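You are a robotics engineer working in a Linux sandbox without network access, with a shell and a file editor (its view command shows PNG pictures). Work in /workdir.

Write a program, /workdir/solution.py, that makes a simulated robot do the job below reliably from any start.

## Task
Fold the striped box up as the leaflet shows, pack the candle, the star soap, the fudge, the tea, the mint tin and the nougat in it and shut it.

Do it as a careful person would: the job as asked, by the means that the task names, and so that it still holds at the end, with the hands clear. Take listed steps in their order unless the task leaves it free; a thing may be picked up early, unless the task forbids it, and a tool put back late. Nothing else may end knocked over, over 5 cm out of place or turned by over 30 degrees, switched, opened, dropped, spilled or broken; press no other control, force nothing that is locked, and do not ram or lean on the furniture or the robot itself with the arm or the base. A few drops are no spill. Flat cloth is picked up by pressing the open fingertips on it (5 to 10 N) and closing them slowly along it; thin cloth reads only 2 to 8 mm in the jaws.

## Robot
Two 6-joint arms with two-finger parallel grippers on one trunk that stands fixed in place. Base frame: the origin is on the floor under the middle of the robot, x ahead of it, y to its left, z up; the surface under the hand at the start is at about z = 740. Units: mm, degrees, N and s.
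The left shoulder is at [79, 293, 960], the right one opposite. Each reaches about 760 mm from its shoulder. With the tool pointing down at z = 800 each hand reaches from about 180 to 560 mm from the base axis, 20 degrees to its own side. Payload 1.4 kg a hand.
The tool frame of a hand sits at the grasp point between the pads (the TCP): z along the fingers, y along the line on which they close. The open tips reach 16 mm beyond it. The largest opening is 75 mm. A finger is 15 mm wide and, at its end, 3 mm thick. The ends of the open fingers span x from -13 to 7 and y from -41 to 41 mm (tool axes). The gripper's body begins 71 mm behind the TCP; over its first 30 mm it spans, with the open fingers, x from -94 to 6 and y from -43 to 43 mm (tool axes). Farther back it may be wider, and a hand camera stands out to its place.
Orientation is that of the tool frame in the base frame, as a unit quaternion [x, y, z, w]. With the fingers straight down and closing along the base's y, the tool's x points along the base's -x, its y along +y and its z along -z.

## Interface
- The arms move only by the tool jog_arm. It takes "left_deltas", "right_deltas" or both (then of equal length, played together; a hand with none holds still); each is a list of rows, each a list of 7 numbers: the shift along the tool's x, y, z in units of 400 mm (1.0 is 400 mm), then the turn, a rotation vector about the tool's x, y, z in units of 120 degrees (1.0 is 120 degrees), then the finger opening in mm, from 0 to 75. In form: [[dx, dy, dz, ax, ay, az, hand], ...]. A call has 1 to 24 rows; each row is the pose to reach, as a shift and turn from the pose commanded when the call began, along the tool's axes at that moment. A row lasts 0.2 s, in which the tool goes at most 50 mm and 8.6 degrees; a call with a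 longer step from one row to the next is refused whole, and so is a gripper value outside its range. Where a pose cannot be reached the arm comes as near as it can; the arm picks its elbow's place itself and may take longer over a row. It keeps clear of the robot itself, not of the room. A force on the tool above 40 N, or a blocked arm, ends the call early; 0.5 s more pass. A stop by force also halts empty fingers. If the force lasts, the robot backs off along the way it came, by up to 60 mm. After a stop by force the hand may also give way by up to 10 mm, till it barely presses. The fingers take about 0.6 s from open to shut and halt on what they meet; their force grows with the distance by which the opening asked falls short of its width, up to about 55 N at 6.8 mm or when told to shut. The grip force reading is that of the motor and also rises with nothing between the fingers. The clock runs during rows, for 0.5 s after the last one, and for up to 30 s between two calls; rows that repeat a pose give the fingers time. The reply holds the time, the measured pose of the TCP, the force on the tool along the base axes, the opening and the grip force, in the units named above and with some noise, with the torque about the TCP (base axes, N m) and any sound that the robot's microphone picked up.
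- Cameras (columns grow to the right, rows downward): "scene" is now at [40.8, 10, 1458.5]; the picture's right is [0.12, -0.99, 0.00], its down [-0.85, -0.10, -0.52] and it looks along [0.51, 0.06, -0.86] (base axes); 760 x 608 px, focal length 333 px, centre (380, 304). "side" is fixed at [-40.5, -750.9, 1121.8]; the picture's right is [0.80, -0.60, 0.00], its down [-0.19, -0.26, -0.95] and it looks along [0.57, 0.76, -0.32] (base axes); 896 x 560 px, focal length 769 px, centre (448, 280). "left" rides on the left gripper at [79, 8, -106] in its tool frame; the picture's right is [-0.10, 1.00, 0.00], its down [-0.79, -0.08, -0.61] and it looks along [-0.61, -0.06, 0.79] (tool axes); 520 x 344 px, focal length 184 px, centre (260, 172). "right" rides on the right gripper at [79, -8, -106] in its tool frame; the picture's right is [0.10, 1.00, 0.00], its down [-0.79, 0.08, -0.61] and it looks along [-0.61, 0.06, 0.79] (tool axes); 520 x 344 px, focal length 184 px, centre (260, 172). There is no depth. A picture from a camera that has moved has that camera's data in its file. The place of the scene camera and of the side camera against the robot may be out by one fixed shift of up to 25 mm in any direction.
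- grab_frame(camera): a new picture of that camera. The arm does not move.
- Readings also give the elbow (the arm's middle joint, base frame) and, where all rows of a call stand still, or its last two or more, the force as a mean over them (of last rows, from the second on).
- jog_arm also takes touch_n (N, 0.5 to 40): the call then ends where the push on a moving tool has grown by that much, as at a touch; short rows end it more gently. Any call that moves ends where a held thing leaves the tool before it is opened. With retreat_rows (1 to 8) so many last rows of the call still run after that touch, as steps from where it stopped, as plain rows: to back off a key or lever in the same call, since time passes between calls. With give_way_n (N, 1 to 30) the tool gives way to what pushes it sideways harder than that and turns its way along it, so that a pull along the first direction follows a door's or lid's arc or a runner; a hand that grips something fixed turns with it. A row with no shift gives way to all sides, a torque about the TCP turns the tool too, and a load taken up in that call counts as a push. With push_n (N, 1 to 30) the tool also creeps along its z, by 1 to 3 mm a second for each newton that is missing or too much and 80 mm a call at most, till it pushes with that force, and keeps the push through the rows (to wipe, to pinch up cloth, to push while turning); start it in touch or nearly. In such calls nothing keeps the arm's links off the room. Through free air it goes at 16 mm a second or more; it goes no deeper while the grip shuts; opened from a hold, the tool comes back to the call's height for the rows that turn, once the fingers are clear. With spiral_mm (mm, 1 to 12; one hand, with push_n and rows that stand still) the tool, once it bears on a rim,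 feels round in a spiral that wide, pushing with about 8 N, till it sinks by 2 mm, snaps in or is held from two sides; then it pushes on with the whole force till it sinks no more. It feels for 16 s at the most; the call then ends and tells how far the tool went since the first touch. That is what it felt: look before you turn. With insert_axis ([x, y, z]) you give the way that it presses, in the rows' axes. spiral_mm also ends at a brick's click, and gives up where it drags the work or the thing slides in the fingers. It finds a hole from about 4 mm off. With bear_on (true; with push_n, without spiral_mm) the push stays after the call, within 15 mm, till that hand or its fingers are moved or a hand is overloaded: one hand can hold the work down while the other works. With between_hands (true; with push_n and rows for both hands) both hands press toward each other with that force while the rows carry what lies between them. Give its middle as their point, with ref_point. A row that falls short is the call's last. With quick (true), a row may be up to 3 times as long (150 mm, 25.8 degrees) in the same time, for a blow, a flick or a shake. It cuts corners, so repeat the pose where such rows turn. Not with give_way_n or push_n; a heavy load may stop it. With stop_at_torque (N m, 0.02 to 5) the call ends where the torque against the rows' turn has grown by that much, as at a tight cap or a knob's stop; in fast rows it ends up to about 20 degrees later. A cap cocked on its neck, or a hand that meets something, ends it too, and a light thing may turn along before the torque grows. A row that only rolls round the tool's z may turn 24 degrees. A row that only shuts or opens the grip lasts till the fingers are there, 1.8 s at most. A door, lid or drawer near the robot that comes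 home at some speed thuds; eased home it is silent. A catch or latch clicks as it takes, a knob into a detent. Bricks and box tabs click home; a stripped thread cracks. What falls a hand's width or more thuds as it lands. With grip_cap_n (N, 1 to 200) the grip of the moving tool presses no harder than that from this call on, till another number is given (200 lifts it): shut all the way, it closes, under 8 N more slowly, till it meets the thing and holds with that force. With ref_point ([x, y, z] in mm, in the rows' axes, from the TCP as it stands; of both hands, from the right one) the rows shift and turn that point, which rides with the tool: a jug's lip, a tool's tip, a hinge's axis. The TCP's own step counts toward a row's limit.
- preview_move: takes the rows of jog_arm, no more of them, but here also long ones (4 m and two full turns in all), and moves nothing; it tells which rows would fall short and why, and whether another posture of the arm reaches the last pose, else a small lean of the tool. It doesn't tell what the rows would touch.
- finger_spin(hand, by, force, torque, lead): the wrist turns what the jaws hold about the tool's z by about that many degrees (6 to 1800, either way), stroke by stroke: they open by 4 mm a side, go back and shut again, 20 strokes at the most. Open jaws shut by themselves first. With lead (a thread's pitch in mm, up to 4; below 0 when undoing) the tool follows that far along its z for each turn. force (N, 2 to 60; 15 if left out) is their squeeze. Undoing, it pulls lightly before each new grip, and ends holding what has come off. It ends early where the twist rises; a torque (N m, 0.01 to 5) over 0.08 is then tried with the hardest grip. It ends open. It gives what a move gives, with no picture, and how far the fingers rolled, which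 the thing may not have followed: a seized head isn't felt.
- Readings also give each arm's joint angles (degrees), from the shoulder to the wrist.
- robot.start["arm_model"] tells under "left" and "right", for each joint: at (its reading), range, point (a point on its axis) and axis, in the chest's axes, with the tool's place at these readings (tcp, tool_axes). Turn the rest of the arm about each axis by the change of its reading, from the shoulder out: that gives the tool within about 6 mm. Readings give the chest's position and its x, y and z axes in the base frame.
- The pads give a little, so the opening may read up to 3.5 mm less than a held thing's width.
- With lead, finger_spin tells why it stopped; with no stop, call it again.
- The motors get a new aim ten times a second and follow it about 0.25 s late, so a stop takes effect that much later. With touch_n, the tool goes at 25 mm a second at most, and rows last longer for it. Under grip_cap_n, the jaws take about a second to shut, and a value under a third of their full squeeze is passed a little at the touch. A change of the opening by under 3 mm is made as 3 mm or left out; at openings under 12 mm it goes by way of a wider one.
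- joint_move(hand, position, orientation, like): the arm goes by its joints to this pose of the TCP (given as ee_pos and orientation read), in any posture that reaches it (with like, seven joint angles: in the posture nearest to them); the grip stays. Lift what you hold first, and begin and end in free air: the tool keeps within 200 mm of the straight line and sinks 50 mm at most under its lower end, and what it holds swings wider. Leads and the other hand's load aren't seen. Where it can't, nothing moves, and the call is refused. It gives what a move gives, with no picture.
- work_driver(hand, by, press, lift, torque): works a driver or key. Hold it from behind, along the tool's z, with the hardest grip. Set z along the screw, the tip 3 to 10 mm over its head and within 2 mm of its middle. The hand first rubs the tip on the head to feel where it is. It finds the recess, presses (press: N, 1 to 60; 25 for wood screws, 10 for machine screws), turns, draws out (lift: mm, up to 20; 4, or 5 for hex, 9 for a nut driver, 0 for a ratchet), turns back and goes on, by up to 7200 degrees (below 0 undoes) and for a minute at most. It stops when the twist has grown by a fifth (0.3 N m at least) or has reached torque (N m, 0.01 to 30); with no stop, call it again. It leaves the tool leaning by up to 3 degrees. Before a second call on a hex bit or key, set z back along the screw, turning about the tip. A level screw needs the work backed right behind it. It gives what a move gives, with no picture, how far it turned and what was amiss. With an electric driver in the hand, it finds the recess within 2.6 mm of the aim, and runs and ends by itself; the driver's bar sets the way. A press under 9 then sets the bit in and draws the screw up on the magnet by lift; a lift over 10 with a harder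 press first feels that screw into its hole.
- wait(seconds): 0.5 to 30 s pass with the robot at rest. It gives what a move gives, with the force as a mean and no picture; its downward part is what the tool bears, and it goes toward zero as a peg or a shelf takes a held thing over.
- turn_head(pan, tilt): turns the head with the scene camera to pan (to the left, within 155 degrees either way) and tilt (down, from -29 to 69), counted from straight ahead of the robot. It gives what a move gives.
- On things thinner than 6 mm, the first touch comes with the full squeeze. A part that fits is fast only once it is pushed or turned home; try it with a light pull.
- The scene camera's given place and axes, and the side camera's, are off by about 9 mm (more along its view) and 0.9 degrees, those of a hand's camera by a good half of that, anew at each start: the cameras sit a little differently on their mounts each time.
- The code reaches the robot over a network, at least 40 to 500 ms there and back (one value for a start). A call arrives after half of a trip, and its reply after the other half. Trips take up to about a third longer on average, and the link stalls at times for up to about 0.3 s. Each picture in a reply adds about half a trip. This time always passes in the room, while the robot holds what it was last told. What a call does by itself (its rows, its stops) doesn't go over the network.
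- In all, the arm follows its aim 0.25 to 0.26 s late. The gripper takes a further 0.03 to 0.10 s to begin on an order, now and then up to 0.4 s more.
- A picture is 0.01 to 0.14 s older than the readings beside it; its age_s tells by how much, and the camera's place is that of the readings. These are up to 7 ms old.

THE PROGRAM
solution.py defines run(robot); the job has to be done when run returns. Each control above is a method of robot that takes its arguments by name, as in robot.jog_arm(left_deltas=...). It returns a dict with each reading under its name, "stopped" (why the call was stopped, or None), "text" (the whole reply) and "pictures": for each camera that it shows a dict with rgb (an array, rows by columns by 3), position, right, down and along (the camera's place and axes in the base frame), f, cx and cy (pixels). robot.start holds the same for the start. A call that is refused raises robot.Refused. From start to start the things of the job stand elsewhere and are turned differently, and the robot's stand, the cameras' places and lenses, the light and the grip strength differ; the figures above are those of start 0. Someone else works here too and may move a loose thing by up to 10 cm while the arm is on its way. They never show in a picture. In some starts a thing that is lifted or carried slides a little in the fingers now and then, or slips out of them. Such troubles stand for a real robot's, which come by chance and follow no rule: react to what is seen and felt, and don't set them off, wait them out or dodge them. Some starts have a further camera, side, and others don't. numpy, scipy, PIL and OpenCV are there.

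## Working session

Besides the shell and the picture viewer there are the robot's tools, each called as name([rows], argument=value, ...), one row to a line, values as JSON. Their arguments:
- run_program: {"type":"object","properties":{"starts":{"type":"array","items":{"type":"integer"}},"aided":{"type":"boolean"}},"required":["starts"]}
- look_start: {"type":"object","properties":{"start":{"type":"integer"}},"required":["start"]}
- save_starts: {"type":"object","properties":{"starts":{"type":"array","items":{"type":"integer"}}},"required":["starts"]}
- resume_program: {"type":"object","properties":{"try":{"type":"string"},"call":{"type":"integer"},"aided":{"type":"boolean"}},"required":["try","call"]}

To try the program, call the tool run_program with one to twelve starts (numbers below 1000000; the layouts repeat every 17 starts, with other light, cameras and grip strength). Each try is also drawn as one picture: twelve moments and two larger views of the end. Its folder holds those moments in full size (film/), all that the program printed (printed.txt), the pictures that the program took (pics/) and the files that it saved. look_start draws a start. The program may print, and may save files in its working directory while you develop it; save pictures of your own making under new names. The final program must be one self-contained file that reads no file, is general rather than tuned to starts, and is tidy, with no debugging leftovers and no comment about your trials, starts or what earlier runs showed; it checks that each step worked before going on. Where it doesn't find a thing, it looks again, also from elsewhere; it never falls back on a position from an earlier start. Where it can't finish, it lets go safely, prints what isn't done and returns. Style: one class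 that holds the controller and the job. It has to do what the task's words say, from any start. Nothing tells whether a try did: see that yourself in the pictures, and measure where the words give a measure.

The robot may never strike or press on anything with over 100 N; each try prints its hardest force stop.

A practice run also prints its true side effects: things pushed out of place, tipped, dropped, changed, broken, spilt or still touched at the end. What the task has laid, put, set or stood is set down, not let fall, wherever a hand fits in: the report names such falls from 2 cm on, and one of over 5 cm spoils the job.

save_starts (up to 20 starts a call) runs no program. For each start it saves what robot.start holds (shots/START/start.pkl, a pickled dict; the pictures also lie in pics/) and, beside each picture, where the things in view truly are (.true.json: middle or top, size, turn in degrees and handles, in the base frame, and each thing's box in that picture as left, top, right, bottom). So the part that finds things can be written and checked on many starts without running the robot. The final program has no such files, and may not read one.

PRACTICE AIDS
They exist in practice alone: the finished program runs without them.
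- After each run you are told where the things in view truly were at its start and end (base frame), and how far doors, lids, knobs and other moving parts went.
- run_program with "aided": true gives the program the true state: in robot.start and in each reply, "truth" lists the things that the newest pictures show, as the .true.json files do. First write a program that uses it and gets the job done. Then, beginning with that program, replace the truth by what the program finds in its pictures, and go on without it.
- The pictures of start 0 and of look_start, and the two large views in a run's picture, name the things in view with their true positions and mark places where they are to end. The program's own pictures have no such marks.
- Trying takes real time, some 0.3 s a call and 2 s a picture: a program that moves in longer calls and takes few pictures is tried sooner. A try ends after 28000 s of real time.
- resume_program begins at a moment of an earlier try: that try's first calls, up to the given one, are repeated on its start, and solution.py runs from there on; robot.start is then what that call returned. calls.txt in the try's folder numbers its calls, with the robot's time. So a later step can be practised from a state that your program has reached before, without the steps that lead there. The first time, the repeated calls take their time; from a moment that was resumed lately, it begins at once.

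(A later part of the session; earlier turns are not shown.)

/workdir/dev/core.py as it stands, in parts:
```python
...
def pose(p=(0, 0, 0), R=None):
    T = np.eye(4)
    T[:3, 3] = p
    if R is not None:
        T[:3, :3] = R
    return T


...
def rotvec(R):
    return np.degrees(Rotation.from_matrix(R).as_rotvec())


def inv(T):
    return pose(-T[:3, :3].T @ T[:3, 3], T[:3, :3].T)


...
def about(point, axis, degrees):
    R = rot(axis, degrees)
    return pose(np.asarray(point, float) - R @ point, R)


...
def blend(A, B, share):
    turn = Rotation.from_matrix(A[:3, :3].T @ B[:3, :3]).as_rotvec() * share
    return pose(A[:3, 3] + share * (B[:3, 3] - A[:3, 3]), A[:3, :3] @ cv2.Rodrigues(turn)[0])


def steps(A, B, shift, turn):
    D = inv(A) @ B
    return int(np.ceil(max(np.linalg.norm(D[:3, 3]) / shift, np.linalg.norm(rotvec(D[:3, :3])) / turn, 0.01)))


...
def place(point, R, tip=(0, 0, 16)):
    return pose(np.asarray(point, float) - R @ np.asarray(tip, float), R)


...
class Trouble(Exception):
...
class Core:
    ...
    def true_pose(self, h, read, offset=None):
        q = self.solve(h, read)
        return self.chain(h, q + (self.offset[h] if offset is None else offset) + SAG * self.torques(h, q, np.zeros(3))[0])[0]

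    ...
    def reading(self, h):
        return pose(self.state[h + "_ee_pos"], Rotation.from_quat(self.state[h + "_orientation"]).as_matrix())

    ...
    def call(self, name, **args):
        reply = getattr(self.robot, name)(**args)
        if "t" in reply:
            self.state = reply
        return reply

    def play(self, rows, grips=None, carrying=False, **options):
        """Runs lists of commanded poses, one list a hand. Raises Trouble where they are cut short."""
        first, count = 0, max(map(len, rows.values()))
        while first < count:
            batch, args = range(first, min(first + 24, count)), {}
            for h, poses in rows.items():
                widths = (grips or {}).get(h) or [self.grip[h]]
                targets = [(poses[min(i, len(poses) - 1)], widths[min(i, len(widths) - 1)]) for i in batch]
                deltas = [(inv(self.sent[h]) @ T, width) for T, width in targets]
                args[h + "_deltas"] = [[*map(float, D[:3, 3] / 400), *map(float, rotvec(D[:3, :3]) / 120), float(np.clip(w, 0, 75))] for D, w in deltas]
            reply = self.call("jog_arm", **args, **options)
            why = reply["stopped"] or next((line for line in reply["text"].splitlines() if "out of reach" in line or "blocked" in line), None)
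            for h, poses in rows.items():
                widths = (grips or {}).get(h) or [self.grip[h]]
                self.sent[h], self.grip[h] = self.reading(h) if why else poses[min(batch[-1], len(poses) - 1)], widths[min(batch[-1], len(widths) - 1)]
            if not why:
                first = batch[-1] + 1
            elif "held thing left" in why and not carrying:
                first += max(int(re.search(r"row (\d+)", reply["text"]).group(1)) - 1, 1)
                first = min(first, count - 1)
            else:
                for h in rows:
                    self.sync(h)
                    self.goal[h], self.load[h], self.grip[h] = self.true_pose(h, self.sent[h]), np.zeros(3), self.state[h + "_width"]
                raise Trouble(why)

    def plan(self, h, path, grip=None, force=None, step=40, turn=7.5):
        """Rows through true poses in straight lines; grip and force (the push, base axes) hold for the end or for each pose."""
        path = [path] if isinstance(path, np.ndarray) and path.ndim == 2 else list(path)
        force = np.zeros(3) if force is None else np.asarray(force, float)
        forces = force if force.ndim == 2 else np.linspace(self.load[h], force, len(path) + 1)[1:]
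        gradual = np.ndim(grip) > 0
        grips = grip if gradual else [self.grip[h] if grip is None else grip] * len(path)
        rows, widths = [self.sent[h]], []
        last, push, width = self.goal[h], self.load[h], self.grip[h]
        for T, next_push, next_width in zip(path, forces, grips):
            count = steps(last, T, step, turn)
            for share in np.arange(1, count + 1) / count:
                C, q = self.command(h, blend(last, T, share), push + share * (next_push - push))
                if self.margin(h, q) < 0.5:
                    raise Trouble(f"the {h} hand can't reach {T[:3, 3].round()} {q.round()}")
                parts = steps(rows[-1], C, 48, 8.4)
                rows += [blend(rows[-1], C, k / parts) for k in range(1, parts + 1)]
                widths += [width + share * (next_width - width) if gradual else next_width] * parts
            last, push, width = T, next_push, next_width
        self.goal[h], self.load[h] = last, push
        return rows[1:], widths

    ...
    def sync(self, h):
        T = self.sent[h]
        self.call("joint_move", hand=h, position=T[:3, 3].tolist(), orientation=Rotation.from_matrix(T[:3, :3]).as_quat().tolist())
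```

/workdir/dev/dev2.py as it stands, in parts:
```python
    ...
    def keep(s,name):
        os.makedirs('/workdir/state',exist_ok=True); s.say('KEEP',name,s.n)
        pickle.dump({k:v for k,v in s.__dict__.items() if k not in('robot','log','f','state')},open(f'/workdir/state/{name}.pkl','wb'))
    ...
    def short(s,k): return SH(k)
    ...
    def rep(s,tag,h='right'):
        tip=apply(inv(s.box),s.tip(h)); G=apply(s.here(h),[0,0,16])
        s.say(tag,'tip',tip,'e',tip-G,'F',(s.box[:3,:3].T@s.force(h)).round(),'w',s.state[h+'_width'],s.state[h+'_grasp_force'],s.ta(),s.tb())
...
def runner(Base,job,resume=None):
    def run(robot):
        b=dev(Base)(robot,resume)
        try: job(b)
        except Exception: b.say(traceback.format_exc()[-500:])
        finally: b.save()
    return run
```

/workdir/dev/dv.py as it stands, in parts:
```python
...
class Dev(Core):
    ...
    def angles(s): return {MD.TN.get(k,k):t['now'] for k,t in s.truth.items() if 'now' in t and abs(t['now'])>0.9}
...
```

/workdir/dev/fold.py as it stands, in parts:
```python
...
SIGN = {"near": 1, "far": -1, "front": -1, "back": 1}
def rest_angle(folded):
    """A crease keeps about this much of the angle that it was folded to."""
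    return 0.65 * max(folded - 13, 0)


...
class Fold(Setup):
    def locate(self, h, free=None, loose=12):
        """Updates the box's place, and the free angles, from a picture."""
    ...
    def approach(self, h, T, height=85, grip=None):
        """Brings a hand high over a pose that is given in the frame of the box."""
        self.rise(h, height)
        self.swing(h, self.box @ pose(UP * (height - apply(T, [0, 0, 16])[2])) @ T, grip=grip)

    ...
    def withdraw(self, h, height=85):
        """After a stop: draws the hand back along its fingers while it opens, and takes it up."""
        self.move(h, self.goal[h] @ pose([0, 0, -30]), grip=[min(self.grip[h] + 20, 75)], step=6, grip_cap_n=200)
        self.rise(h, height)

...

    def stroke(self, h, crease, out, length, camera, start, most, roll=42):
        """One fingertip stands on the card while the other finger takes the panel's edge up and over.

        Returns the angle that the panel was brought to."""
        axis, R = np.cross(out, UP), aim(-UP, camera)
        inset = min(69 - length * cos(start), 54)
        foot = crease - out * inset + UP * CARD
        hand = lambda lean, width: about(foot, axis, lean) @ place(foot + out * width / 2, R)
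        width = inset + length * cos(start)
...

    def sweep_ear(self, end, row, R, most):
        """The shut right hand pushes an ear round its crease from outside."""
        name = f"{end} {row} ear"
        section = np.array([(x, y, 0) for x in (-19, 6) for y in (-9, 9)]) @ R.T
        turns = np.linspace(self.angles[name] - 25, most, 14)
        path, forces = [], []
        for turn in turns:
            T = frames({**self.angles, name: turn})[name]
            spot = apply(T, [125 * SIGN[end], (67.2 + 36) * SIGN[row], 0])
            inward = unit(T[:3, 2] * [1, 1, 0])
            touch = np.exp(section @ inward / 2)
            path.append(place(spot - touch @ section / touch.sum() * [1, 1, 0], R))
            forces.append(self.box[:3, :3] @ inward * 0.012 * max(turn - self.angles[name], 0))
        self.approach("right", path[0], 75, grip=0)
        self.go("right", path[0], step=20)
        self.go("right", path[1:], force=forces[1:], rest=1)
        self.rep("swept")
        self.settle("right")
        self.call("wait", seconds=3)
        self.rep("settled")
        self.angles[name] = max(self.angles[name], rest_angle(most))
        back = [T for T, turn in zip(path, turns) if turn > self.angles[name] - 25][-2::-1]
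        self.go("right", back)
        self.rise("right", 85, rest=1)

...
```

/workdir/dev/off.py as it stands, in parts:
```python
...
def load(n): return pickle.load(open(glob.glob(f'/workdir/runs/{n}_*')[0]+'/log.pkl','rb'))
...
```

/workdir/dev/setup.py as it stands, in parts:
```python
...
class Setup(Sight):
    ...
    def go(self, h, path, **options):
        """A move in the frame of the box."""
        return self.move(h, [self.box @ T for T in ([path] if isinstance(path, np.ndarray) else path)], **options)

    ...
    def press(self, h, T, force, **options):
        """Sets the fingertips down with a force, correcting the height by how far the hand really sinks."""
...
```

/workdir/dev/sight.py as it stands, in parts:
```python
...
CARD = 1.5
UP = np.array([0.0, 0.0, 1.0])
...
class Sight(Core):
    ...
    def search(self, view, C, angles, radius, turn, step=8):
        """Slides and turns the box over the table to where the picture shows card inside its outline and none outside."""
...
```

```bash
cd /workdir; cut -c1-230 runs/024_start12/log.txt
```

```text
80 228s   see right 1.00 129 [-1.  -1.   0.5] 0.0 fs 0>-1~2(0)
88 244s   see right 1.00 126 [-3.2 -0.3  0.7] -0.1 fs 24>4~3(3)
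96 260s   see right 0.99 121 [3.2 0.8 0.7] 0.2 fs 24>24~2(24)
103 280s shut 16 tip [-82.2  -2.8  13.6] e [-6.8 -2.8  5.3] F [-3.  1. 19.] w 45.4 9.4 fs=68 [375 -193 0 y179 t0]
107 285s   see right 1.00 113 [18.6 -1.9  0.8] 0.6 fs 77>35~2(33)
114 300s shut 19 tip [-68.9  -1.5   5.4] e [ 3.2 -1.5 -4. ] F [ 3.  1. 22.] w 17.6 0.1 fs=131 [374 -192 0 y178 t0]
118 304s   see right 0.95 97 [-0.2 -1.7  0.6] 0.0 fs 77>73~2(74)
125 318s shut 36 tip [-46.4  -1.   13.4] e [ 4.  -1.  -2.2] F [ 2.  1. 13.] w 34.9 0.1 ffe=-5 fs=140 fbe=-5 [375 -192 0 y178 t0]
129 322s   see right 0.97 115 [-1.2 -0.3  0.8] 0.0 fs 82>80~2(81)
129 322s KEEP b 129
132 326s   see right 0.93 113 [ 0.7 -0.6 -0.5] -0.3 ns 0>-1~2(0)
141 340s   see right 0.97 105 [ 1.8  0.9 -0.3] 0.3 ns 24>9~3(7)
149 360s shut 13 tip [80.2 -1.4  7.4] e [ 2.  -1.4 -2.2] F [ 3. -1. 14.] w 13.3 0.1 ns=15 fs=80 [380 -193 0 y178 t0]
153 365s   see right 0.99 96 [-7.1  1.4 -0.4] -0.5 ns 33>20~3(15)
161 376s   see right 0.96 101 [-3.1 -0.3 -0.1] -0.3 ns 20>18~3(16)
169 396s shut 14 tip [80.4 -0.7  8. ] e [ 3.5 -0.7 -1.8] F [ 3. -1. 15.] w 15.8 0.0 ns=25 fs=80 [395 -196 0 y177 t0]
173 402s   see right 0.96 87 [-11.1   1.5  -0.1] -0.9 ns 39>30~3(25)
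180 421s shut 18 tip [85.2  0.9 20.1] e [11.5  0.9  9.6] F [ 3. -2. 20.] w 43.2 12.0 ns=66 fs=79 [412 -199 0 y176 t0]
184 427s   see right 0.94 90 [-17.6  -0.5   0.4] -1.3 ns 77>34~2(29)
191 447s shut 19 tip [75.  -0.1  8.7] e [ 2.9 -0.1 -2.6] F [ 5.  0. 13.] w 18.4 0.1 ns=124 fs=79 [413 -200 0 y176 t0]
195 452s   see right 1.00 90 [-1.   0.3  0.5] -0.3 ns 77>71~2(70)
202 465s shut 35 tip [52.4 -1.6 14.4] e [ 1.  -1.6 -1.7] F [ 4.  0. 10.] w 34.6 0.1 ns=133 fs=79 [412 -200 0 y176 t0]
206 469s   see right 0.97 101 [0.5 0.6 0.6] 0.3 ns 82>78~2(77)
206 469s KEEP c 206
210 477s holder tip [   3.3 -162.5   -3.6] e [ 3.3 -2.5 -2.9] F [ 1. -2. 20.] w 0.0 45.6 ns=77 fs=79 [412 -200 0 y176 t0]
210 477s ^^^^^^^^^^^^^^^^^^^^^^^^^^^^^^^^^^^^^^^^^^^^^^^^^^^^^^^^^^^^^^^^^^^^^^^^^^^^^^^^^^^^^^^^^^^^^^^^^^^^^^^^
  File "/workdir/dev/core.py", line 227, in move
    rows, widths = self.plan(h, path, grip, force, step, turn)
                   ~~~~~~~~~^^^^^^^^^^^^^^^^^^^^^^^^^^^^^^^^^^
  File "/workdir/dev/core.py", line 218, in plan
    raise Trouble(f"the {h} hand can't reach {T[:3, 3].round()} {q.round()}")
core.Trouble: the right hand can't reach [ 486. -118.  888.] [ 27.  68.  19.  90.  91. -30.]
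```

```bash
cd /workdir; python3 - <<'EOF_PY'
s=open('dev/fold.py').read()
a=s.index("    def stroke(self"); b=s.index("    def sweep_ear(")
new='''    def stroke(self, h, crease, out, length, camera, start, most=None, roll=42):
        """One fingertip stands on the card while the other finger takes a panel's edge up.

        A low panel is pried up by rolling the hand; a steeper one is then pushed over, to the angle given."""
        axis, R = np.cross(out, UP), aim(-UP, camera)
        inset = min(69 - length * cos(start), 54)
        foot = crease - out * inset + UP * CARD
        hand = lambda lean, width: about(foot, axis, lean) @ place(foot + out * width / 2, R)
        span = lambda lean, angle: inset * cos(lean) + length * cos(angle - lean) if angle - lean < 90 else inset * sin(angle) / sin(angle - lean)
        stuck = lambda lean: lean + np.degrees(np.arcsin(min(sin(start) + inset / length * sin(lean), max(sin(70), sin(start)))))
        width = span(0, start)
        opening = min(width + 14, 75)
        tilted = lambda w: about(foot + out * w / 2, axis, -2 * (start < 8)) @ hand(0, w) @ pose([0, 0, 0.7])
        ready = tilted(width if start < 25 else opening - 5)
        self.go(h, pose(UP * (length * sin(start) + 12)) @ ready, grip=opening, grip_cap_n=200)
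        lift = inv(self.box) @ self.press(h, self.box @ ready, 17) @ inv(ready)
        self.go(h, lift @ tilted(width), force=-UP * 17, grip=width - (9 if start < 40 else 2), rest=4 if start < 40 else 1, grip_cap_n=8)
        self.rep("closed", h)
        course = [(lean, stuck(lean)) for lean in np.arange(3, (18 if most else roll) + 1, 3)]
        bite = [9 * (start < 40)] * len(course)
        if most:
            upright = course[-1][0], max(course[-1][1], 92)
            course += [*np.linspace(course[-1], upright, 6)[1:], *np.linspace(upright, (roll, most), 9)[1:]]
            bite += [0] * 13
        widths = [span(*step) for step in course]
        path = [lift @ hand(lean, w) for (lean, _), w in zip(course, widths)]
        count = len(course) - 8 * bool(most)
        self.go(h, path[:count], force=[-UP * 17] * count, grip=list(np.subtract(widths, bite)[:count]))
        self.rep("rolled", h)
        if most:
            self.go(h, path[count:], force=[-UP * 16] * 8, grip=widths[count:], rest=16 if start > 55 else 1, grip_cap_n=20)
            self.rep(f"shut {widths[-1]:.0f}", h)
        self.go(h, path[-2::-2] + [lift @ hand(0, 73)], force=-UP * 8, grip=[min(w + 8, 75) for w in widths[-2::-2]] + [75], grip_cap_n=200)
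        self.go(h, [lift @ pose(UP * 3) @ hand(0, 73), pose(UP * 75) @ hand(0, 73)], force=[0 * UP] * 2, rest=1)

    def raise_side(self, end):
        name, out = end + " side", U * SIGN[end]
        above = place(out * 100, aim(-UP, V))
        self.approach("right", above, 80, grip=75)
        self.locate("right", {name: 3})
        for _ in range(11):
            start = self.angles[name]
            if start > 76:
                return
            most = None if start < 30 else 130 if start < 55 else 139
            try:
                self.stroke("right", out * 91, out, 52, V, start, most)
            except Trouble:
                self.withdraw("right")
                self.approach("right", above, 80, grip=75)
            self.angles[name] = rest_angle(most - 6) if most else start + 12
            self.locate("right", {name: 15})
        raise Trouble(f"the {name} didn't come up")

'''
s=s[:a]+new+s[b:]
open('dev/fold.py','w').write(s)
EOF_PY
cat > solution.py <<'EOF_S'
import sys; sys.path.insert(0,'/workdir/dev')
from dev2 import *
from fold import *
def job(b):
    b.raise_side('far'); b.keep('b'); b.raise_side('near'); b.keep('c')
run=runner(Fold,job,'a')
EOF_S
```

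```text
(no output)
```

resume_program(try="runs/021_start12", call=76, aided=true)

```text
start 12: the program ran to its end; ended at 524 s after 143 calls; force stops 0; side effects: none; picture: runs/025_start12/film.png
truly, at the start (base frame, mm): striped box middle [349.0, -190.0, 741.0], turned 172.0 degrees; candle middle [415.0, 219.0, 759.0], turned 26.0 degrees; striped box inside top [349.0, -192.0, 742.0], turned 172.0 degrees; star soap middle [479.0, 247.0, 758.0], turned 13.0 degrees; fudge middle [444.0, 144.0, 758.0], turned 109.0 degrees; tea middle [509.0, 170.0, 759.0], turned 28.0 degrees; mint tin middle [474.0, 70.0, 758.0], turned 10.0 degrees; nougat middle [539.0, 96.0, 758.0], turned 116.0 degrees; striped box front wall middle [363.0, -96.0, 741.0], turned to -0.0 degrees (shut 90.0, open 0.0); striped box wall top middle [367.0, -68.0, 741.0], turned to -0.0 degrees (shut 90.0, open 0.0); striped box inner wall middle [371.0, -40.0, 741.0], turned to -0.0 degrees (shut 90.0, open 0.0); striped box right front ear middle [248.0, -78.0, 741.0], turned to -0.0 degrees (shut 90.0, open 0.0); striped box right side middle [233.0, -173.0, 741.0], turned to -0.0 degrees (shut 90.0, open 0.0); treats board middle [477.0, 157.0, 744.0], turned 22.0 degrees; striped box left front ear middle [479.0, -112.0, 741.0], turned to -0.0 degrees (shut 90.0, open 0.0); striped box left side middle [465.0, -207.0, 741.0], turned to -0.0 degrees (shut 90.0, open 0.0)
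truly, at the end (base frame, mm): striped box middle [397.0, -203.0, 741.0], turned 176.0 degrees; candle middle [415.0, 219.0, 759.0], turned 26.0 degrees; striped box inside top [397.0, -204.0, 742.0], turned 176.0 degrees; star soap middle [479.0, 247.0, 758.0], turned 13.0 degrees; fudge middle [444.0, 144.0, 758.0], turned 109.0 degrees; tea middle [509.0, 170.0, 759.0], turned 28.0 degrees; mint tin middle [474.0, 70.0, 758.0], turned 10.0 degrees; nougat middle [539.0, 96.0, 758.0], turned 116.0 degrees; striped box right side middle [300.0, -197.0, 766.0], turned to 77.1 degrees (shut 90.0, open 0.0); striped box right back ear middle [294.0, -292.0, 766.0], turned to -0.1 degrees (shut 90.0, open 0.0); striped box right front ear middle [306.0, -101.0, 766.0], turned to -0.1 degrees (shut 90.0, open 0.0); striped box front wall middle [403.0, -107.0, 741.0], turned to 0.1 degrees (shut 90.0, open 0.0); striped box back wall middle [391.0, -298.0, 741.0], turned to 0.0 degrees (shut 90.0, open 0.0); striped box wall top middle [404.0, -79.0, 741.0], turned to -0.1 degrees (shut 90.0, open 0.0); striped box left side middle [494.0, -209.0, 766.0], turned to 76.4 degrees (shut 90.0, open 0.0); striped box inner wall middle [406.0, -51.0, 741.0], turned to -0.0 degrees (shut 90.0, open 0.0)
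truly, parts that move: striped box front wall turns from 90 (shut) to 0 (open) degrees: -0 at the start, -0 to 0.5 on the way, 0.1 at the end; striped box wall top turns from 90 (shut) to 0 (open) degrees: -0 at the start, -0.1 to -0 on the way, -0.1 at the end; striped box inner wall turns from 90 (shut) to 0 (open) degrees: -0 at the start, -0 to 0.1 on the way, -0 at the end; striped box right front ear turns from 90 (shut) to 0 (open) degrees: -0 at the start, -0.1 to 0.2 on the way, -0.1 at the end; striped box right side turns from 90 (shut) to 0 (open) degrees: -0 at the start, -0 to 136.7 on the way, 77.1 at the end; striped box left front ear turns from 90 (shut) to 0 (open) degrees: -0 at the start, -1.1 to 0.2 on the way, -1.1 at the end; striped box left side turns from 90 (shut) to 0 (open) degrees: -0 at the start, -0 to 137.7 on the way, 76.4 at the end; striped box back wall turns from 90 (shut) to 0 (open) degrees: -0 at the start, -0 to 0.3 on the way, 0 at the end
```

```bash
cd /workdir; cut -c1-200 runs/025_start12/log.txt
```

```text
80 228s   see right 1.00 129 [-1.  -1.   0.5] 0.0 fs 0>-1~2(0)
84 238s closed tip [-108.3    0.3   -1.1] e [ 0.2  0.3 -1.9] F [ 0. -1. 17.] w 70.9 7.0  [394 -194 0 y177 t0]
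85 242s rolled tip [-92.3   0.6  18.1] e [ 5.3  0.6 -4.6] F [ 4. -0. 21.] w 54.7 0.0 fs=2 [394 -194 0 y177 t0]
88 246s   see right 0.98 124 [-2.2  0.4  0.7] -0.1 fs 11>1~3(2)
92 256s closed tip [-107.8    1.5   -1.7] e [ 0.6  1.5 -2.5] F [-2. -1. 18.] w 69.5 7.1 fs=2 [395 -194 0 y177 t0]
93 260s rolled tip [-95.5  -1.5  18.2] e [ 1.9 -1.5 -4.4] F [-3.  1. 11.] w 53.3 0.0 fs=19 [388 -193 0 y178 t0]
96 264s   see right 0.99 121 [ 6.8 -1.4  0.8] 0.5 fs 13>19~3(19)
100 274s closed tip [-103.    -0.9   -0.8] e [ 2.8 -0.9 -1.6] F [-1. -0. 19.] w 69.8 9.3 fs=19 [387 -194 0 y178 t0]
101 278s rolled tip [-90.   -3.3  16.7] e [ 2.6 -3.3 -3.9] F [-4.  0. 11.] w 46.8 4.1 fs=60 [373 -194 0 y179 t0]
104 282s   see right 0.99 113 [14.2 -2.7  0.8] 1.1 fs 31>21~3(22)
109 294s closed tip [-103.2   -0.8    0.5] e [ 1.9 -0.8 -2.1] F [-3. -2. 17.] w 69.5 8.3 fs=22 [373 -194 0 y179 t0]
110 297s rolled tip [-88.6  -4.1  16.8] e [ 2.8 -4.1 -5.3] F [-4. -1.  9.] w 47.2 2.5 fs=64 [359 -195 0 y-180 t0]
113 301s   see right 0.97 87 [14.   0.8  0.4] 1.3 fs 33>30~2(30)
118 313s closed tip [-98.   -0.    0.5] e [ 3.4 -0.  -2. ] F [-3. -2. 19.] w 70.2 7.8 fs=31 [358 -196 0 y-180 t0]
119 316s rolled tip [-81.2  -0.7   6.3] e [ 3.4 -0.7 -2.7] F [-0. -1. 20.] w 37.1 0.1 fs=91 [359 -196 0 y-180 t0]
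120 319s shut 20 tip [-70.9  -1.8   7.3] e [ 3.3 -1.8 -2.6] F [-0.  1. 14.] w 18.0 0.0 fs=130 [360 -196 0 y-180 t0]
123 323s   see right 0.96 86 [-0.7 -0.6  0.5] 0.0 fs 72>66~2(66)
128 330s closed tip [-74.1   1.    0.9] e [ 3.4  1.  -2.1] F [-2.  0. 17.] w 66.6 0.1 fs=68 [360 -196 0 y-180 t0]
129 333s rolled tip [-67.8   1.1  10. ] e [ 3.8  1.1 -3. ] F [-1. -1. 21.] w 59.4 0.0 fs=92 [360 -196 0 y-180 t0]
130 338s shut 32 tip [-52.2   0.3  11.7] e [ 2.6  0.3 -2.7] F [-1.  2. 14.] w 30.6 0.0 fs=138 [361 -195 0 y-180 t0]
133 343s   see right 0.94 84 [ 1.  -2.2  0.5] 0.3 fs 78>78~2(78)
133 343s KEEP b 133
136 347s   see right 0.96 118 [ 0.3  0.1 -0.1] -0.5 ns 0>-1~2(0)
141 359s closed tip [112.3   3.1   1.1] e [ 3.9  3.1 -1.6] F [ 6. -3. 21.] w 73.4 9.6 fs=78 [358 -196 0 y-180 t0]
142 363s rolled tip [94.9  2.1 20.9] e [-2.7  2.1 -3.8] F [ 1.  1. 13.] w 53.3 0.1 fs=78 [356 -195 0 y-179 t0]
145 367s   see right 0.95 80 [ 3.7  0.2 -0. ] 0.2 ns 11>-0~3(0)
150 378s closed tip [111.4   1.5   2.1] e [ 3.   1.5 -1.8] F [ 1. -1. 18.] w 65.9 5.9 fs=78 [354 -195 0 y-179 t0]
151 382s rolled tip [96.   0.4 21.7] e [-1.5  0.4 -4.1] F [2. 0. 9.] w 52.9 0.2 fs=78 [357 -194 0 y-180 t0]
154 386s   see right 0.95 80 [-0.7 -1.3 -0.1] -0.2 ns 12>-1~3(1)
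159 398s closed tip [110.2  -0.7   1.2] e [ 1.7 -0.7 -2.1] F [ 5. -2. 17.] w 72.0 9.1 fs=78 [356 -195 0 y-180 t0]
160 402s rolled tip [92.7 -0.4 21.1] e [-4.9 -0.4 -4.3] F [ 2. -0. 12.] w 52.9 0.0 fs=78 [354 -194 0 y-179 t0]
163 406s   see right 0.95 76 [ 2.3  1.  -0.2] 0.3 ns 11>1~4(1)
168 417s closed tip [108.9  -0.1   0.9] e [ 0.4 -0.1 -1.6] F [ 4. -2. 21.] w 70.9 5.8 ns=2 fs=78 [353 -195 0 y-180 t0]
169 421s rolled tip [95.4  0.9 22. ] e [-2.1  0.9 -2.3] F [-0. -1. 16.] w 55.8 0.1 ns=18 fs=78 [354 -195 0 y-180 t0]
172 424s   see right 0.99 72 [2.4 0.6 0.5] -1.1 ns 13>17~4(18)
177 436s closed tip [105.3  -2.    2.2] e [-0.9 -2.  -1.7] F [ 1. -2. 16.] w 65.9 11.0 ns=18 fs=78 [354 -196 0 y-180 t0]
178 440s rolled tip [92.4 -2.2 20.2] e [-0.8 -2.2 -3.9] F [ 5.  0. 10.] w 49.0 0.1 ns=53 fs=77 [365 -197 0 y179 t0]
181 444s   see right 0.98 91 [-14.1   2.1  -0.2] -0.6 ns 29>25~3(22)
186 456s closed tip [103.5   0.6   2. ] e [-0.2  0.6 -1.8] F [ 2. -1. 14.] w 70.9 5.5 ns=22 fs=77 [366 -198 0 y179 t0]
187 459s rolled tip [89.7 -0.5 20.5] e [ 0.8 -0.5 -1.8] F [ 5.  1. 10.] w 45.7 7.3 ns=61 fs=77 [382 -199 0 y178 t0]
190 463s   see right 0.96 90 [-15.2  -1.    0. ] -0.8 ns 37>30~3(25)
195 475s closed tip [102.3  -0.2   2.4] e [ 0.6 -0.2 -2. ] F [ 1. -2. 13.] w 69.8 5.6 ns=25 fs=77 [382 -199 0 y178 t0]
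196 479s rolled tip [87.5 -0.5 19.4] e [ 2.3 -0.5 -1.9] F [ 5.  0. 11.] w 44.6 6.8 ns=65 fs=77 [398 -202 0 y177 t0]
199 483s   see right 0.92 88 [-16.7   1.5   0.3] -1.6 ns 42>34~3(29)
204 495s closed tip [99.8  0.1  1.9] e [ 0.1  0.1 -2.2] F [ 1. -2. 15.] w 69.8 5.7 ns=30 fs=77 [399 -202 0 y177 t0]
205 498s rolled tip [87.2  0.1  9.3] e [ 3.5  0.1 -1.5] F [ 4.  0. 12.] w 39.6 0.0 ns=84 fs=76 [398 -202 0 y177 t0]
206 500s shut 21 tip [75.3 -0.1 10.3] e [ 2.3 -0.1 -1.6] F [5. 0. 9.] w 20.9 0.2 ns=123 fs=76 [398 -203 0 y177 t0]
209 504s   see right 0.99 97 [-0.8 -0.7  0.7] -0.2 ns 72>63~2(62)
214 511s closed tip [79.2 -1.   2.3] e [-0.5 -1.  -2.1] F [3. 0. 9.] w 68.4 0.1 ns=64 fs=76 [398 -203 0 y177 t0]
215 514s rolled tip [72.4 -0.9 11.4] e [-0.3 -0.9 -2.7] F [ 3. -1. 13.] w 59.0 0.0 ns=90 fs=76 [397 -203 0 y177 t0]
216 520s shut 30 tip [56.2 -0.9 12.8] e [-0.3 -0.9 -2.4] F [ 2. -1. 12.] w 29.9 0.0 ns=137 fs=76 [396 -203 0 y177 t0]
219 524s   see right 0.94 106 [ 1.7 -1.4  0.6] 0.1 ns 78>78~2(77)
219 524s KEEP c 219
```

```bash
cd /workdir; python3 - <<'EOF_PY'
s=open('dev/fold.py').read()
a=s.index("        inset = min(69 - length"); b=s.index("        if most:\n            upright")
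new='''        inset = min(67 - length * cos(start), 54)
        foot = crease - out * inset + UP * CARD
        hand = lambda lean, width: about(foot, axis, lean) @ place(foot + out * width / 2, R)
        span = lambda lean, angle: inset * cos(lean) + length * cos(angle - lean) if angle - lean < 90 else inset * sin(angle) / sin(angle - lean)
        stuck = lambda lean: lean + np.degrees(np.arcsin(min(sin(start) + inset / length * sin(lean), max(sin(70), sin(start)))))
        width, flat = span(0, start), start < 6
        down = about(foot + out * width / 2, axis, -2 * flat) @ hand(0, width) @ pose([0, 0, 0.7 * flat])
        ready = down if flat else hand(0, 73)
        self.go(h, pose(UP * (length * sin(start) + 12)) @ ready, grip=75, grip_cap_n=200)
        lift = inv(self.box) @ self.press(h, self.box @ ready, 17) @ inv(ready)
        if flat:
            self.go(h, lift @ down, force=-UP * 7, grip=width, rest=3, grip_cap_n=20)
            self.rep("light", h)
        self.go(h, lift @ down, force=-UP * 24, grip=width - (8 if start < 40 else 2), rest=4 if start < 40 else 1, grip_cap_n=5 if start < 40 else 8)
        self.rep("closed", h)
        course = [(lean, stuck(lean)) for lean in np.arange(3, (18 if most else roll) + 1, 3)]
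        bite = [8 * (start < 40)] * len(course)
'''
s=s[:a]+new+s[b:]
s=s.replace("force=[-UP * 17] * count","force=[-UP * (24 if start < 40 else 18)] * count")
open('dev/fold.py','w').write(s)
EOF_PY
```

```text
(no output)
```

resume_program(try="runs/021_start12", call=76, aided=true)

```text
start 12: the program ran to its end; ended at 240 s after 11 calls; force stops 0; side effects: treats is still touched; picture: runs/026_start12/film.png
truly, at the start (base frame, mm): striped box middle [349.0, -190.0, 741.0], turned 172.0 degrees; candle middle [415.0, 219.0, 759.0], turned 26.0 degrees; striped box inside top [349.0, -192.0, 742.0], turned 172.0 degrees; star soap middle [479.0, 247.0, 758.0], turned 13.0 degrees; fudge middle [444.0, 144.0, 758.0], turned 109.0 degrees; tea middle [509.0, 170.0, 759.0], turned 28.0 degrees; mint tin middle [474.0, 70.0, 758.0], turned 10.0 degrees; nougat middle [539.0, 96.0, 758.0], turned 116.0 degrees; striped box front wall middle [363.0, -96.0, 741.0], turned to -0.0 degrees (shut 90.0, open 0.0); striped box wall top middle [367.0, -68.0, 741.0], turned to -0.0 degrees (shut 90.0, open 0.0); striped box inner wall middle [371.0, -40.0, 741.0], turned to -0.0 degrees (shut 90.0, open 0.0); striped box right front ear middle [248.0, -78.0, 741.0], turned to -0.0 degrees (shut 90.0, open 0.0); striped box right side middle [233.0, -173.0, 741.0], turned to -0.0 degrees (shut 90.0, open 0.0); treats board middle [477.0, 157.0, 744.0], turned 22.0 degrees; striped box left front ear middle [479.0, -112.0, 741.0], turned to -0.0 degrees (shut 90.0, open 0.0); striped box left side middle [465.0, -207.0, 741.0], turned to -0.0 degrees (shut 90.0, open 0.0)
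truly, at the end (base frame, mm): striped box middle [389.0, -194.0, 741.0], turned 178.0 degrees; candle middle [415.0, 219.0, 759.0], turned 26.0 degrees; striped box inside top [389.0, -196.0, 742.0], turned 178.0 degrees; star soap middle [479.0, 247.0, 758.0], turned 13.0 degrees; fudge middle [444.0, 144.0, 758.0], turned 109.0 degrees; tea middle [509.0, 170.0, 759.0], turned 28.0 degrees; mint tin middle [474.0, 70.0, 758.0], turned 10.0 degrees; nougat middle [539.0, 96.0, 758.0], turned 116.0 degrees; striped box left side middle [504.0, -199.0, 750.0], turned to 21.1 degrees (shut 90.0, open 0.0); striped box left front ear middle [508.0, -102.0, 750.0], turned to 0.1 degrees (shut 90.0, open 0.0); striped box left back ear middle [500.0, -294.0, 750.0], turned to 0.1 degrees (shut 90.0, open 0.0); striped box front wall middle [393.0, -99.0, 741.0], turned to 0.3 degrees (shut 90.0, open 0.0); striped box back wall middle [386.0, -290.0, 741.0], turned to 0.0 degrees (shut 90.0, open 0.0); striped box wall top middle [394.0, -70.0, 741.0], turned to -0.1 degrees (shut 90.0, open 0.0); striped box inner wall middle [395.0, -42.0, 741.0], turned to 0.1 degrees (shut 90.0, open 0.0); striped box left lid wing middle [489.0, -389.0, 741.0], turned to 0.1 degrees (shut 90.0, open 0.0)
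truly, parts that move: striped box front wall turns from 90 (shut) to 0 (open) degrees: -0 at the start, -0 to 0.3 on the way, 0.3 at the end; striped box wall top turns from 90 (shut) to 0 (open) degrees: -0 at the start, -0.1 to -0 on the way, -0.1 at the end; striped box inner wall turns from 90 (shut) to 0 (open) degrees: -0 at the start, -0 to 0.1 on the way, 0.1 at the end; striped box right front ear turns from 90 (shut) to 0 (open) degrees: -0 at the start, -0 to -0 on the way, -0 at the end; striped box right side turns from 90 (shut) to 0 (open) degrees: -0 at the start, -0 to -0 on the way, -0 at the end; striped box left front ear turns from 90 (shut) to 0 (open) degrees: -0 at the start, -0 to 0.1 on the way, 0.1 at the end; striped box left side turns from 90 (shut) to 0 (open) degrees: -0 at the start, -0 to 21.1 on the way, 21.1 at the end; striped box back wall turns from 90 (shut) to 0 (open) degrees: -0 at the start, -0 to 0.1 on the way, 0 at the end
```

```bash
cd /workdir; cut -c1-200 runs/026_start12/log.txt
```

```text
80 228s   see right 1.00 129 [-1.  -1.2  0.5] 0.0 fs 0>-1~2(0)
84 233s light tip [-109.8   -0.3   -0.1] e [-0.3 -0.3 -0.9] F [1. 0. 9.] w 67.7 3.1  [393 -194 0 y177 t0]
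85 235s closed tip [-106.9    0.    -3.8] e [ 2.5  0.  -4.6] F [-5. -2. 25.] w 67.7 2.9  [393 -194 0 y177 t0]
86 239s    # ['stopped in row 14 (right hand): the held thing left the tool; the commanded pose is now the measured one']
86 239s REFUSED jog_arm row 1 steps farther than a row can; nothing moved
86 239s f.call("jog_arm", **args, **options)
  File "/workdir/dev/dev2.py", line 21, in call
    try: r=super().call(name,**k)
           ~~~~~~~~~~~~^^^^^^^^^^
  File "/workdir/dev/core.py", line 173, in call
    reply = getattr(self.robot, name)(**args)
           ~~~~~~~~~~~~^^
Refused: row 1 steps farther than a row can; nothing moved
```

```bash
cd /workdir; ls runs/026_start12 runs/026_start12/film; python3 - <<'EOF_PY'
import pickle,sys
sys.path.insert(0,'dev')
from sight import *
np.set_printoptions(precision=1,suppress=True,linewidth=200)
log,_=pickle.load(open('runs/026_start12/log.pkl','rb'))
for e in log[-4:]:
    s=e['state']; print(e['n'],s['t'],s['right_ee_pos'],Rotation.from_quat(s['right_orientation']).as_matrix()[:,2].round(2).tolist(),s['right_width'],s['right_grasp_force'],s['right_wrist_force'],e['ang'].get('far side'))
EOF_PY
```

```text
runs/026_start12:
calls.txt
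film
film.png
log.pkl
log.txt
pics
printed.txt
solution.py

runs/026_start12/film:
00_220s.png
01_220s.png
02_220s.png
03_232s.png
04_232s.png
05_232s.png
06_232s.png
07_232s.png
08_232s.png
09_240s.png
10_240s.png
11_240s.png
83 231.6 [503.5, -190.8, 755.8] [0.02, -0.0, -1.0] 74.9 0.1 [4.7, 2.5, 18.2] 0.1
84 233.1 [504.0, -190.9, 756.9] [0.02, -0.01, -1.0] 67.7 3.1 [-0.1, -0.4, 9.0] 0.3
85 234.8 [501.2, -191.2, 753.1] [0.01, -0.0, -1.0] 67.7 2.9 [5.1, 2.2, 25.4] 0.5
86 239.3 [481.8, -187.6, 782.9] [0.73, -0.02, -0.69] 54.0 0.0 [0.7, -1.3, 3.7] 21.1
```

View /workdir/runs/026_start12/film.png

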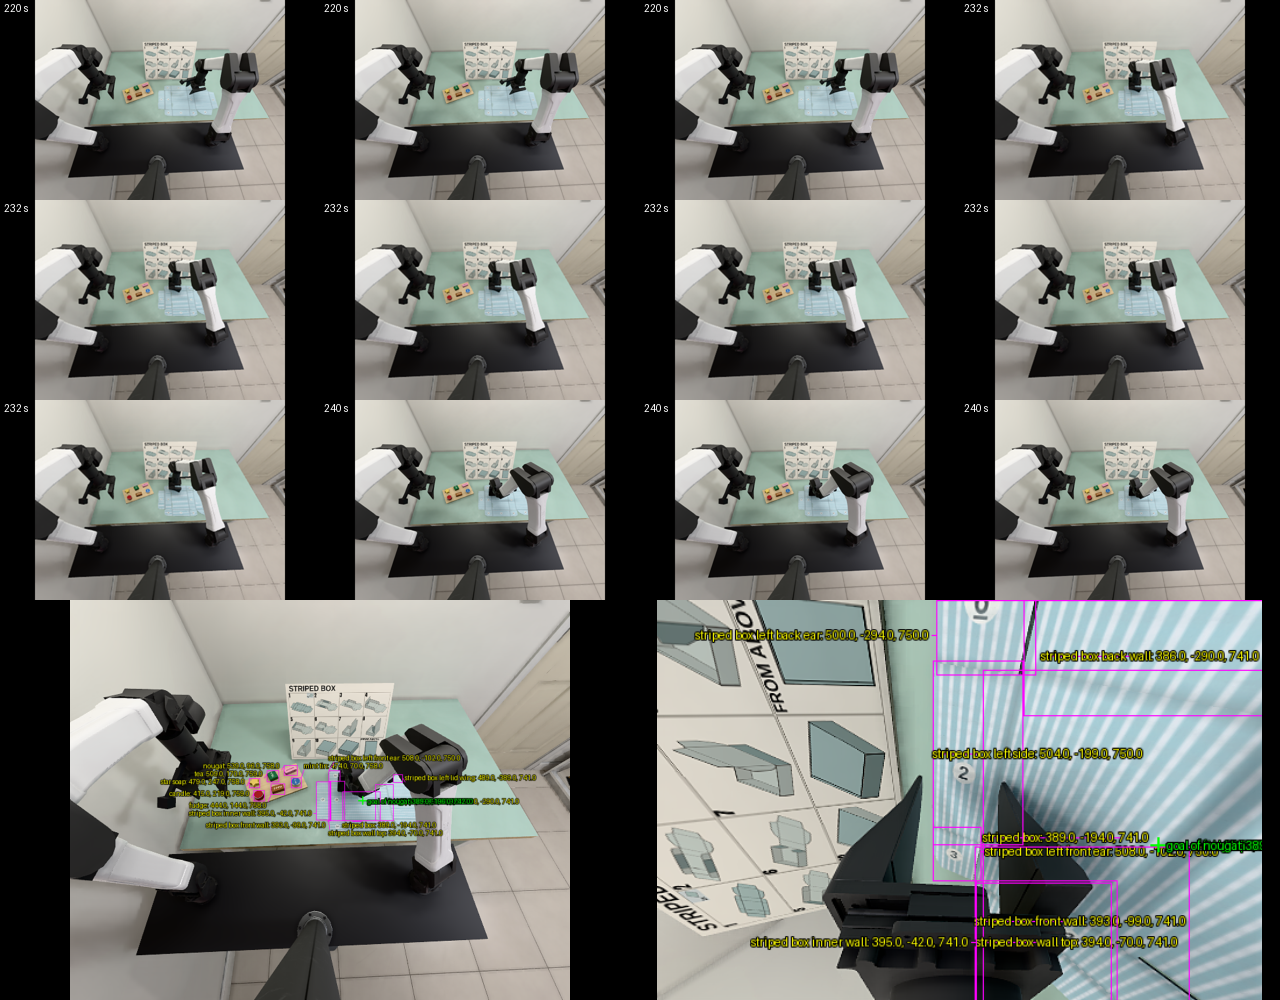

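```bash
cd /workdir; python3 - <<'EOF_PY'
s=open('dev/core.py').read()
a=s.index("    def play(self"); b=s.index("    def plan(self")
new='''    def play(self, rows, grips=None, carrying=False, **options):
        """Runs lists of commanded poses, one list a hand. Raises Trouble where they are cut short."""
        count = max(map(len, rows.values()))
        fill = lambda items: list(items) + list(items[-1:]) * (count - len(items))
        todo = {h: list(zip(fill(poses), fill((grips or {}).get(h) or [self.grip[h]]))) for h, poses in rows.items()}
        while any(todo.values()):
            gap, args = max(steps(self.sent[h], todo[h][0][0], 49, 8.5) for h in rows), {}
            for h in rows:
                T, width = todo[h][0]
                todo[h] = [(blend(self.sent[h], T, k / gap), width) for k in range(1, gap)] + todo[h]
                deltas = [(inv(self.sent[h]) @ T, width) for T, width in todo[h][:24]]
                args[h + "_deltas"] = [[*map(float, D[:3, 3] / 400), *map(float, rotvec(D[:3, :3]) / 120), float(np.clip(w, 0, 75))] for D, w in deltas]
            reply = self.call("jog_arm", **args, **options)
            why = reply["stopped"] or next((line for line in reply["text"].splitlines() if "out of reach" in line or "blocked" in line), None)
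            done = 24
            for h in rows:
                T, self.grip[h] = todo[h][:24][-1]
                self.sent[h] = self.reading(h) if why else T
            if why and "held thing left" in why and not carrying:
                done = min(int(re.search(r"row (\\d+)", reply["text"]).group(1)), len(todo[h])) - 1
            elif why:
                for h in rows:
                    self.sync(h)
                    self.goal[h], self.load[h], self.grip[h] = self.true_pose(h, self.sent[h]), np.zeros(3), self.state[h + "_width"]
                raise Trouble(why)
            todo = {h: left[done:] for h, left in todo.items()}
        return reply

'''
s=s[:a]+new+s[b:]
open('dev/core.py','w').write(s)
EOF_PY
```

```text
(no output)
```

resume_program(try="runs/021_start12", call=76, aided=true)

```text
start 12: the program ran to its end; ended at 408 s after 111 calls; force stops 0; side effects: none; picture: runs/027_start12/film.png
truly, at the start (base frame, mm): striped box middle [349.0, -190.0, 741.0], turned 172.0 degrees; candle middle [415.0, 219.0, 759.0], turned 26.0 degrees; striped box inside top [349.0, -192.0, 742.0], turned 172.0 degrees; star soap middle [479.0, 247.0, 758.0], turned 13.0 degrees; fudge middle [444.0, 144.0, 758.0], turned 109.0 degrees; tea middle [509.0, 170.0, 759.0], turned 28.0 degrees; mint tin middle [474.0, 70.0, 758.0], turned 10.0 degrees; nougat middle [539.0, 96.0, 758.0], turned 116.0 degrees; striped box front wall middle [363.0, -96.0, 741.0], turned to -0.0 degrees (shut 90.0, open 0.0); striped box wall top middle [367.0, -68.0, 741.0], turned to -0.0 degrees (shut 90.0, open 0.0); striped box inner wall middle [371.0, -40.0, 741.0], turned to -0.0 degrees (shut 90.0, open 0.0); striped box right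 front ear middle [248.0, -78.0, 741.0], turned to -0.0 degrees (shut 90.0, open 0.0); striped box right side middle [233.0, -173.0, 741.0], turned to -0.0 degrees (shut 90.0, open 0.0); treats board middle [477.0, 157.0, 744.0], turned 22.0 degrees; striped box left front ear middle [479.0, -112.0, 741.0], turned to -0.0 degrees (shut 90.0, open 0.0); striped box left side middle [465.0, -207.0, 741.0], turned to -0.0 degrees (shut 90.0, open 0.0)
truly, at the end (base frame, mm): striped box middle [402.0, -198.0, 741.0], turned 177.0 degrees; candle middle [415.0, 219.0, 759.0], turned 26.0 degrees; striped box inside top [402.0, -199.0, 742.0], turned 177.0 degrees; star soap middle [479.0, 247.0, 758.0], turned 13.0 degrees; fudge middle [444.0, 144.0, 758.0], turned 109.0 degrees; tea middle [509.0, 170.0, 759.0], turned 28.0 degrees; mint tin middle [474.0, 70.0, 758.0], turned 10.0 degrees; nougat middle [539.0, 96.0, 758.0], turned 116.0 degrees; striped box right side middle [306.0, -194.0, 766.0], turned to 77.0 degrees (shut 90.0, open 0.0); striped box right front ear middle [310.0, -97.0, 766.0], turned to -0.0 degrees (shut 90.0, open 0.0); striped box right back ear middle [301.0, -289.0, 766.0], turned to -0.0 degrees (shut 90.0, open 0.0); striped box front wall middle [407.0, -102.0, 741.0], turned to 0.1 degrees (shut 90.0, open 0.0); striped box back wall middle [398.0, -294.0, 741.0], turned to 0.0 degrees (shut 90.0, open 0.0); striped box wall top middle [408.0, -74.0, 741.0], turned to -0.1 degrees (shut 90.0, open 0.0); striped box left side middle [499.0, -202.0, 767.0], turned to 77.9 degrees (shut 90.0, open 0.0); striped box inner wall middle [409.0, -46.0, 741.0], turned to -0.0 degrees (shut 90.0, open 0.0)
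truly, parts that move: striped box front wall turns from 90 (shut) to 0 (open) degrees: -0 at the start, -0 to 0.5 on the way, 0.1 at the end; striped box wall top turns from 90 (shut) to 0 (open) degrees: -0 at the start, -0.1 to -0 on the way, -0.1 at the end; striped box inner wall turns from 90 (shut) to 0 (open) degrees: -0 at the start, -0 to 0.1 on the way, -0 at the end; striped box right front ear turns from 90 (shut) to 0 (open) degrees: -0 at the start, -0 to 0.2 on the way, -0 at the end; striped box right side turns from 90 (shut) to 0 (open) degrees: -0 at the start, -0 to 136.2 on the way, 77 at the end; striped box left front ear turns from 90 (shut) to 0 (open) degrees: -0 at the start, -4.5 to 0.1 on the way, -0.8 at the end; striped box left side turns from 90 (shut) to 0 (open) degrees: -0 at the start, -0 to 139.8 on the way, 77.9 at the end; striped box back wall turns from 90 (shut) to 0 (open) degrees: -0 at the start, -0 to 0.2 on the way, 0 at the end
```

```bash
cd /workdir; cut -c1-150 runs/027_start12/log.txt
```

```text
80 228s   see right 1.00 129 [-1.  -1.   0.5] 0.0 fs 0>-1~2(0)
84 233s light tip [-110.1   -0.3   -0.2] e [-0.6 -0.3 -1. ] F [-1. -1. 10.] w 67.7 2.4  [393 -194 0 y177 t0]
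85 235s closed tip [-107.    -0.8   -3.9] e [ 2.4 -0.8 -4.7] F [-3. -1. 25.] w 65.2 4.0  [393 -194 0 y177 t0]
86 238s rolled tip [-93.6  -1.6  15.1] e [ 5.5 -1.6 -7.3] F [ 0.  1. 21.] w 53.6 0.0 fs=14 [390 -194 0 y178 t0]
89 242s   see right 0.98 122 [1.4 1.  0.8] -0.0 fs 11>13~3(14)
93 248s closed tip [-104.1   -1.2   -2.4] e [ 4.  -1.2 -3.9] F [-4. -1. 24.] w 63.7 15.4 fs=14 [390 -194 0 y178 t0]
94 252s rolled tip [-94.   -2.8  14.6] e [ 2.5 -2.8 -6.6] F [-3.  3. 15.] w 50.8 0.1 fs=51 [385 -194 0 y178 t0]
97 256s   see right 0.99 123 [ 6.4 -0.8  0.7] 0.6 fs 25>25~2(26)
101 262s closed tip [-98.6  -0.2  -2.2] e [ 5.8 -0.2 -3.7] F [-4. -1. 23.] w 65.2 8.6 fs=28 [383 -194 0 y178 t0]
102 266s rolled tip [-83.5   1.4  12.2] e [ 7.   1.4 -6.9] F [ 4.  2. 26.] w 43.2 0.0 fs=94 [383 -194 0 y178 t0]
105 270s   see right 1.00 114 [ 1.4 -1.   0.7] 0.1 fs 37>46~2(47)
110 276s closed tip [-89.9  -0.7  -0.9] e [ 3.4 -0.7 -3.7] F [-2.  0. 22.] w 66.2 0.1 fs=47 [383 -194 0 y178 t0]
111 279s rolled tip [-77.5  -0.6   6.9] e [ 3.2 -0.6 -2.7] F [-1. -1. 20.] w 42.8 0.0 fs=92 [384 -194 0 y178 t0]
112 282s shut 25 tip [-66.7  -0.9   9.1] e [ 2.5 -0.9 -2.1] F [ 0.  1. 16.] w 24.8 0.0 fs=128 [384 -194 0 y178 t0]
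115 286s   see right 0.99 115 [-0.4 -1.4  0.8] 0.3 fs 72>66~2(66)
120 293s closed tip [-71.7  -0.4  -1.3] e [ 6.6 -0.4 -4.5] F [-4. -1. 20.] w 65.2 0.2 fs=70 [383 -194 0 y178 t0]
121 296s rolled tip [-67.   -0.3   9.2] e [ 5.5 -0.3 -3. ] F [-1. -1. 21.] w 58.0 0.2 fs=94 [384 -194 0 y178 t0]
122 301s shut 31 tip [-52.5  -0.6  11.2] e [ 3.7 -0.6 -2.2] F [ 1.  0. 15.] w 29.2 0.1 ffe=-4 fs=140 fbe=-4 [385 -194 0 y178 t0]
125 306s   see right 0.97 106 [-0.8  1.7  0.7] -0.2 fs 78>79~2(80)
125 306s KEEP b 125
128 310s   see right 0.98 119 [ 0.2 -1.5 -0.3] -0.3 ns 0>-1~2(0)
134 317s light tip [113.8  -1.    3.1] e [ 4.4 -1.  -1.9] F [1. 1. 2.] w 68.0 0.0 fs=80 [385 -194 0 y178 t0]
135 319s closed tip [115.   -1.7   2.3] e [ 5.5 -1.7 -2.8] F [-0. -0. 12.] w 60.8 7.6 fs=80 [382 -194 0 y178 t0]
136 323s rolled tip [100.3  -0.6  21.5] e [ 1.1 -0.6 -5.1] F [ 7.  1. 12.] w 55.1 0.1 ns=4 fs=79 [384 -194 0 y178 t0]
139 326s   see right 0.96 112 [-0.7  1.1 -0.3] -0.1 ns 11>4~3(4)
144 334s light tip [112.9   0.7   2.3] e [ 3.5  0.7 -1.3] F [1. 0. 8.] w 66.2 1.6 ns=4 fs=79 [382 -194 0 y178 t0]
145 335s closed tip [116.5   2.    0.6] e [ 7.2  2.  -2.9] F [ 0. -1. 28.] w 63.0 3.5 ns=4 fs=79 [382 -194 0 y178 t0]
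146 339s rolled tip [101.    0.9  20.5] e [ 2.3  0.9 -4.3] F [ 7.  2. 13.] w 52.6 0.1 ns=14 fs=79 [386 -195 0 y178 t0]
149 343s   see right 0.95 95 [-1.4  0.3 -0.3] -0.2 ns 16>15~3(14)
154 350s closed tip [109.4  -0.2   2.4] e [ 1.8 -0.2 -2.4] F [ 2. -2. 16.] w 65.9 9.0 ns=14 fs=79 [386 -194 0 y178 t0]
155 353s rolled tip [95.2 -0.4 19.7] e [-0.5 -0.4 -4.6] F [ 7.  2. 12.] w 49.7 2.5 ns=56 fs=78 [395 -196 0 y178 t0]
158 357s   see right 0.94 88 [-8.7  0.1 -0.2] -0.2 ns 27>28~3(24)
163 364s closed tip [105.8  -1.9   2.1] e [ 2.4 -1.9 -2.2] F [ 2. -2. 21.] w 62.3 16.8 ns=25 fs=78 [396 -196 0 y178 t0]
164 368s rolled tip [92.9 -1.5 18.4] e [ 4.2 -1.5 -2.8] F [ 6.  1. 14.] w 42.5 6.3 ns=72 fs=78 [405 -197 0 y177 t0]
167 372s   see right 0.94 91 [-9.9  1.5  0.2] -0.8 ns 40>37~3(32)
172 379s closed tip [98.8 -0.5  1.6] e [-0.2 -0.5 -2.6] F [ 1.  0. 15.] w 59.8 1.7 ns=43 fs=78 [405 -198 0 y177 t0]
173 382s rolled tip [87.3 -0.4  8.7] e [ 3.5 -0.4 -1.4] F [-1. -2. 19.] w 38.9 0.1 ns=86 fs=78 [404 -197 0 y177 t0]
174 384s shut 21 tip [75.1 -0.9  9.3] e [ 1.9 -0.9 -1.8] F [ 5. -0. 11.] w 18.7 0.1 ns=126 fs=78 [404 -198 0 y177 t0]
177 389s   see right 0.99 98 [ 1.7 -1.2  0.4] 0.5 ns 72>65~2(64)
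182 395s closed tip [79.8 -1.8  1. ] e [ 0.5 -1.8 -3. ] F [ 1. -3. 23.] w 65.5 0.0 ns=64 fs=78 [404 -198 0 y177 t0]
183 398s rolled tip [73.4 -1.8 11.5] e [ 0.4 -1.8 -1.3] F [ 3. -1. 16.] w 58.7 0.0 ns=88 fs=78 [403 -198 0 y177 t0]
184 404s shut 30 tip [56.4 -1.5 12.3] e [-0.5 -1.5 -1.6] F [ 2. -0. 12.] w 28.8 0.0 ns=136 fs=78 [402 -198 0 y177 t0]
187 408s   see right 0.95 100 [1.6 0.6 0.4] 0.1 ns 78>78~1(77)
187 408s KEEP c 187
```

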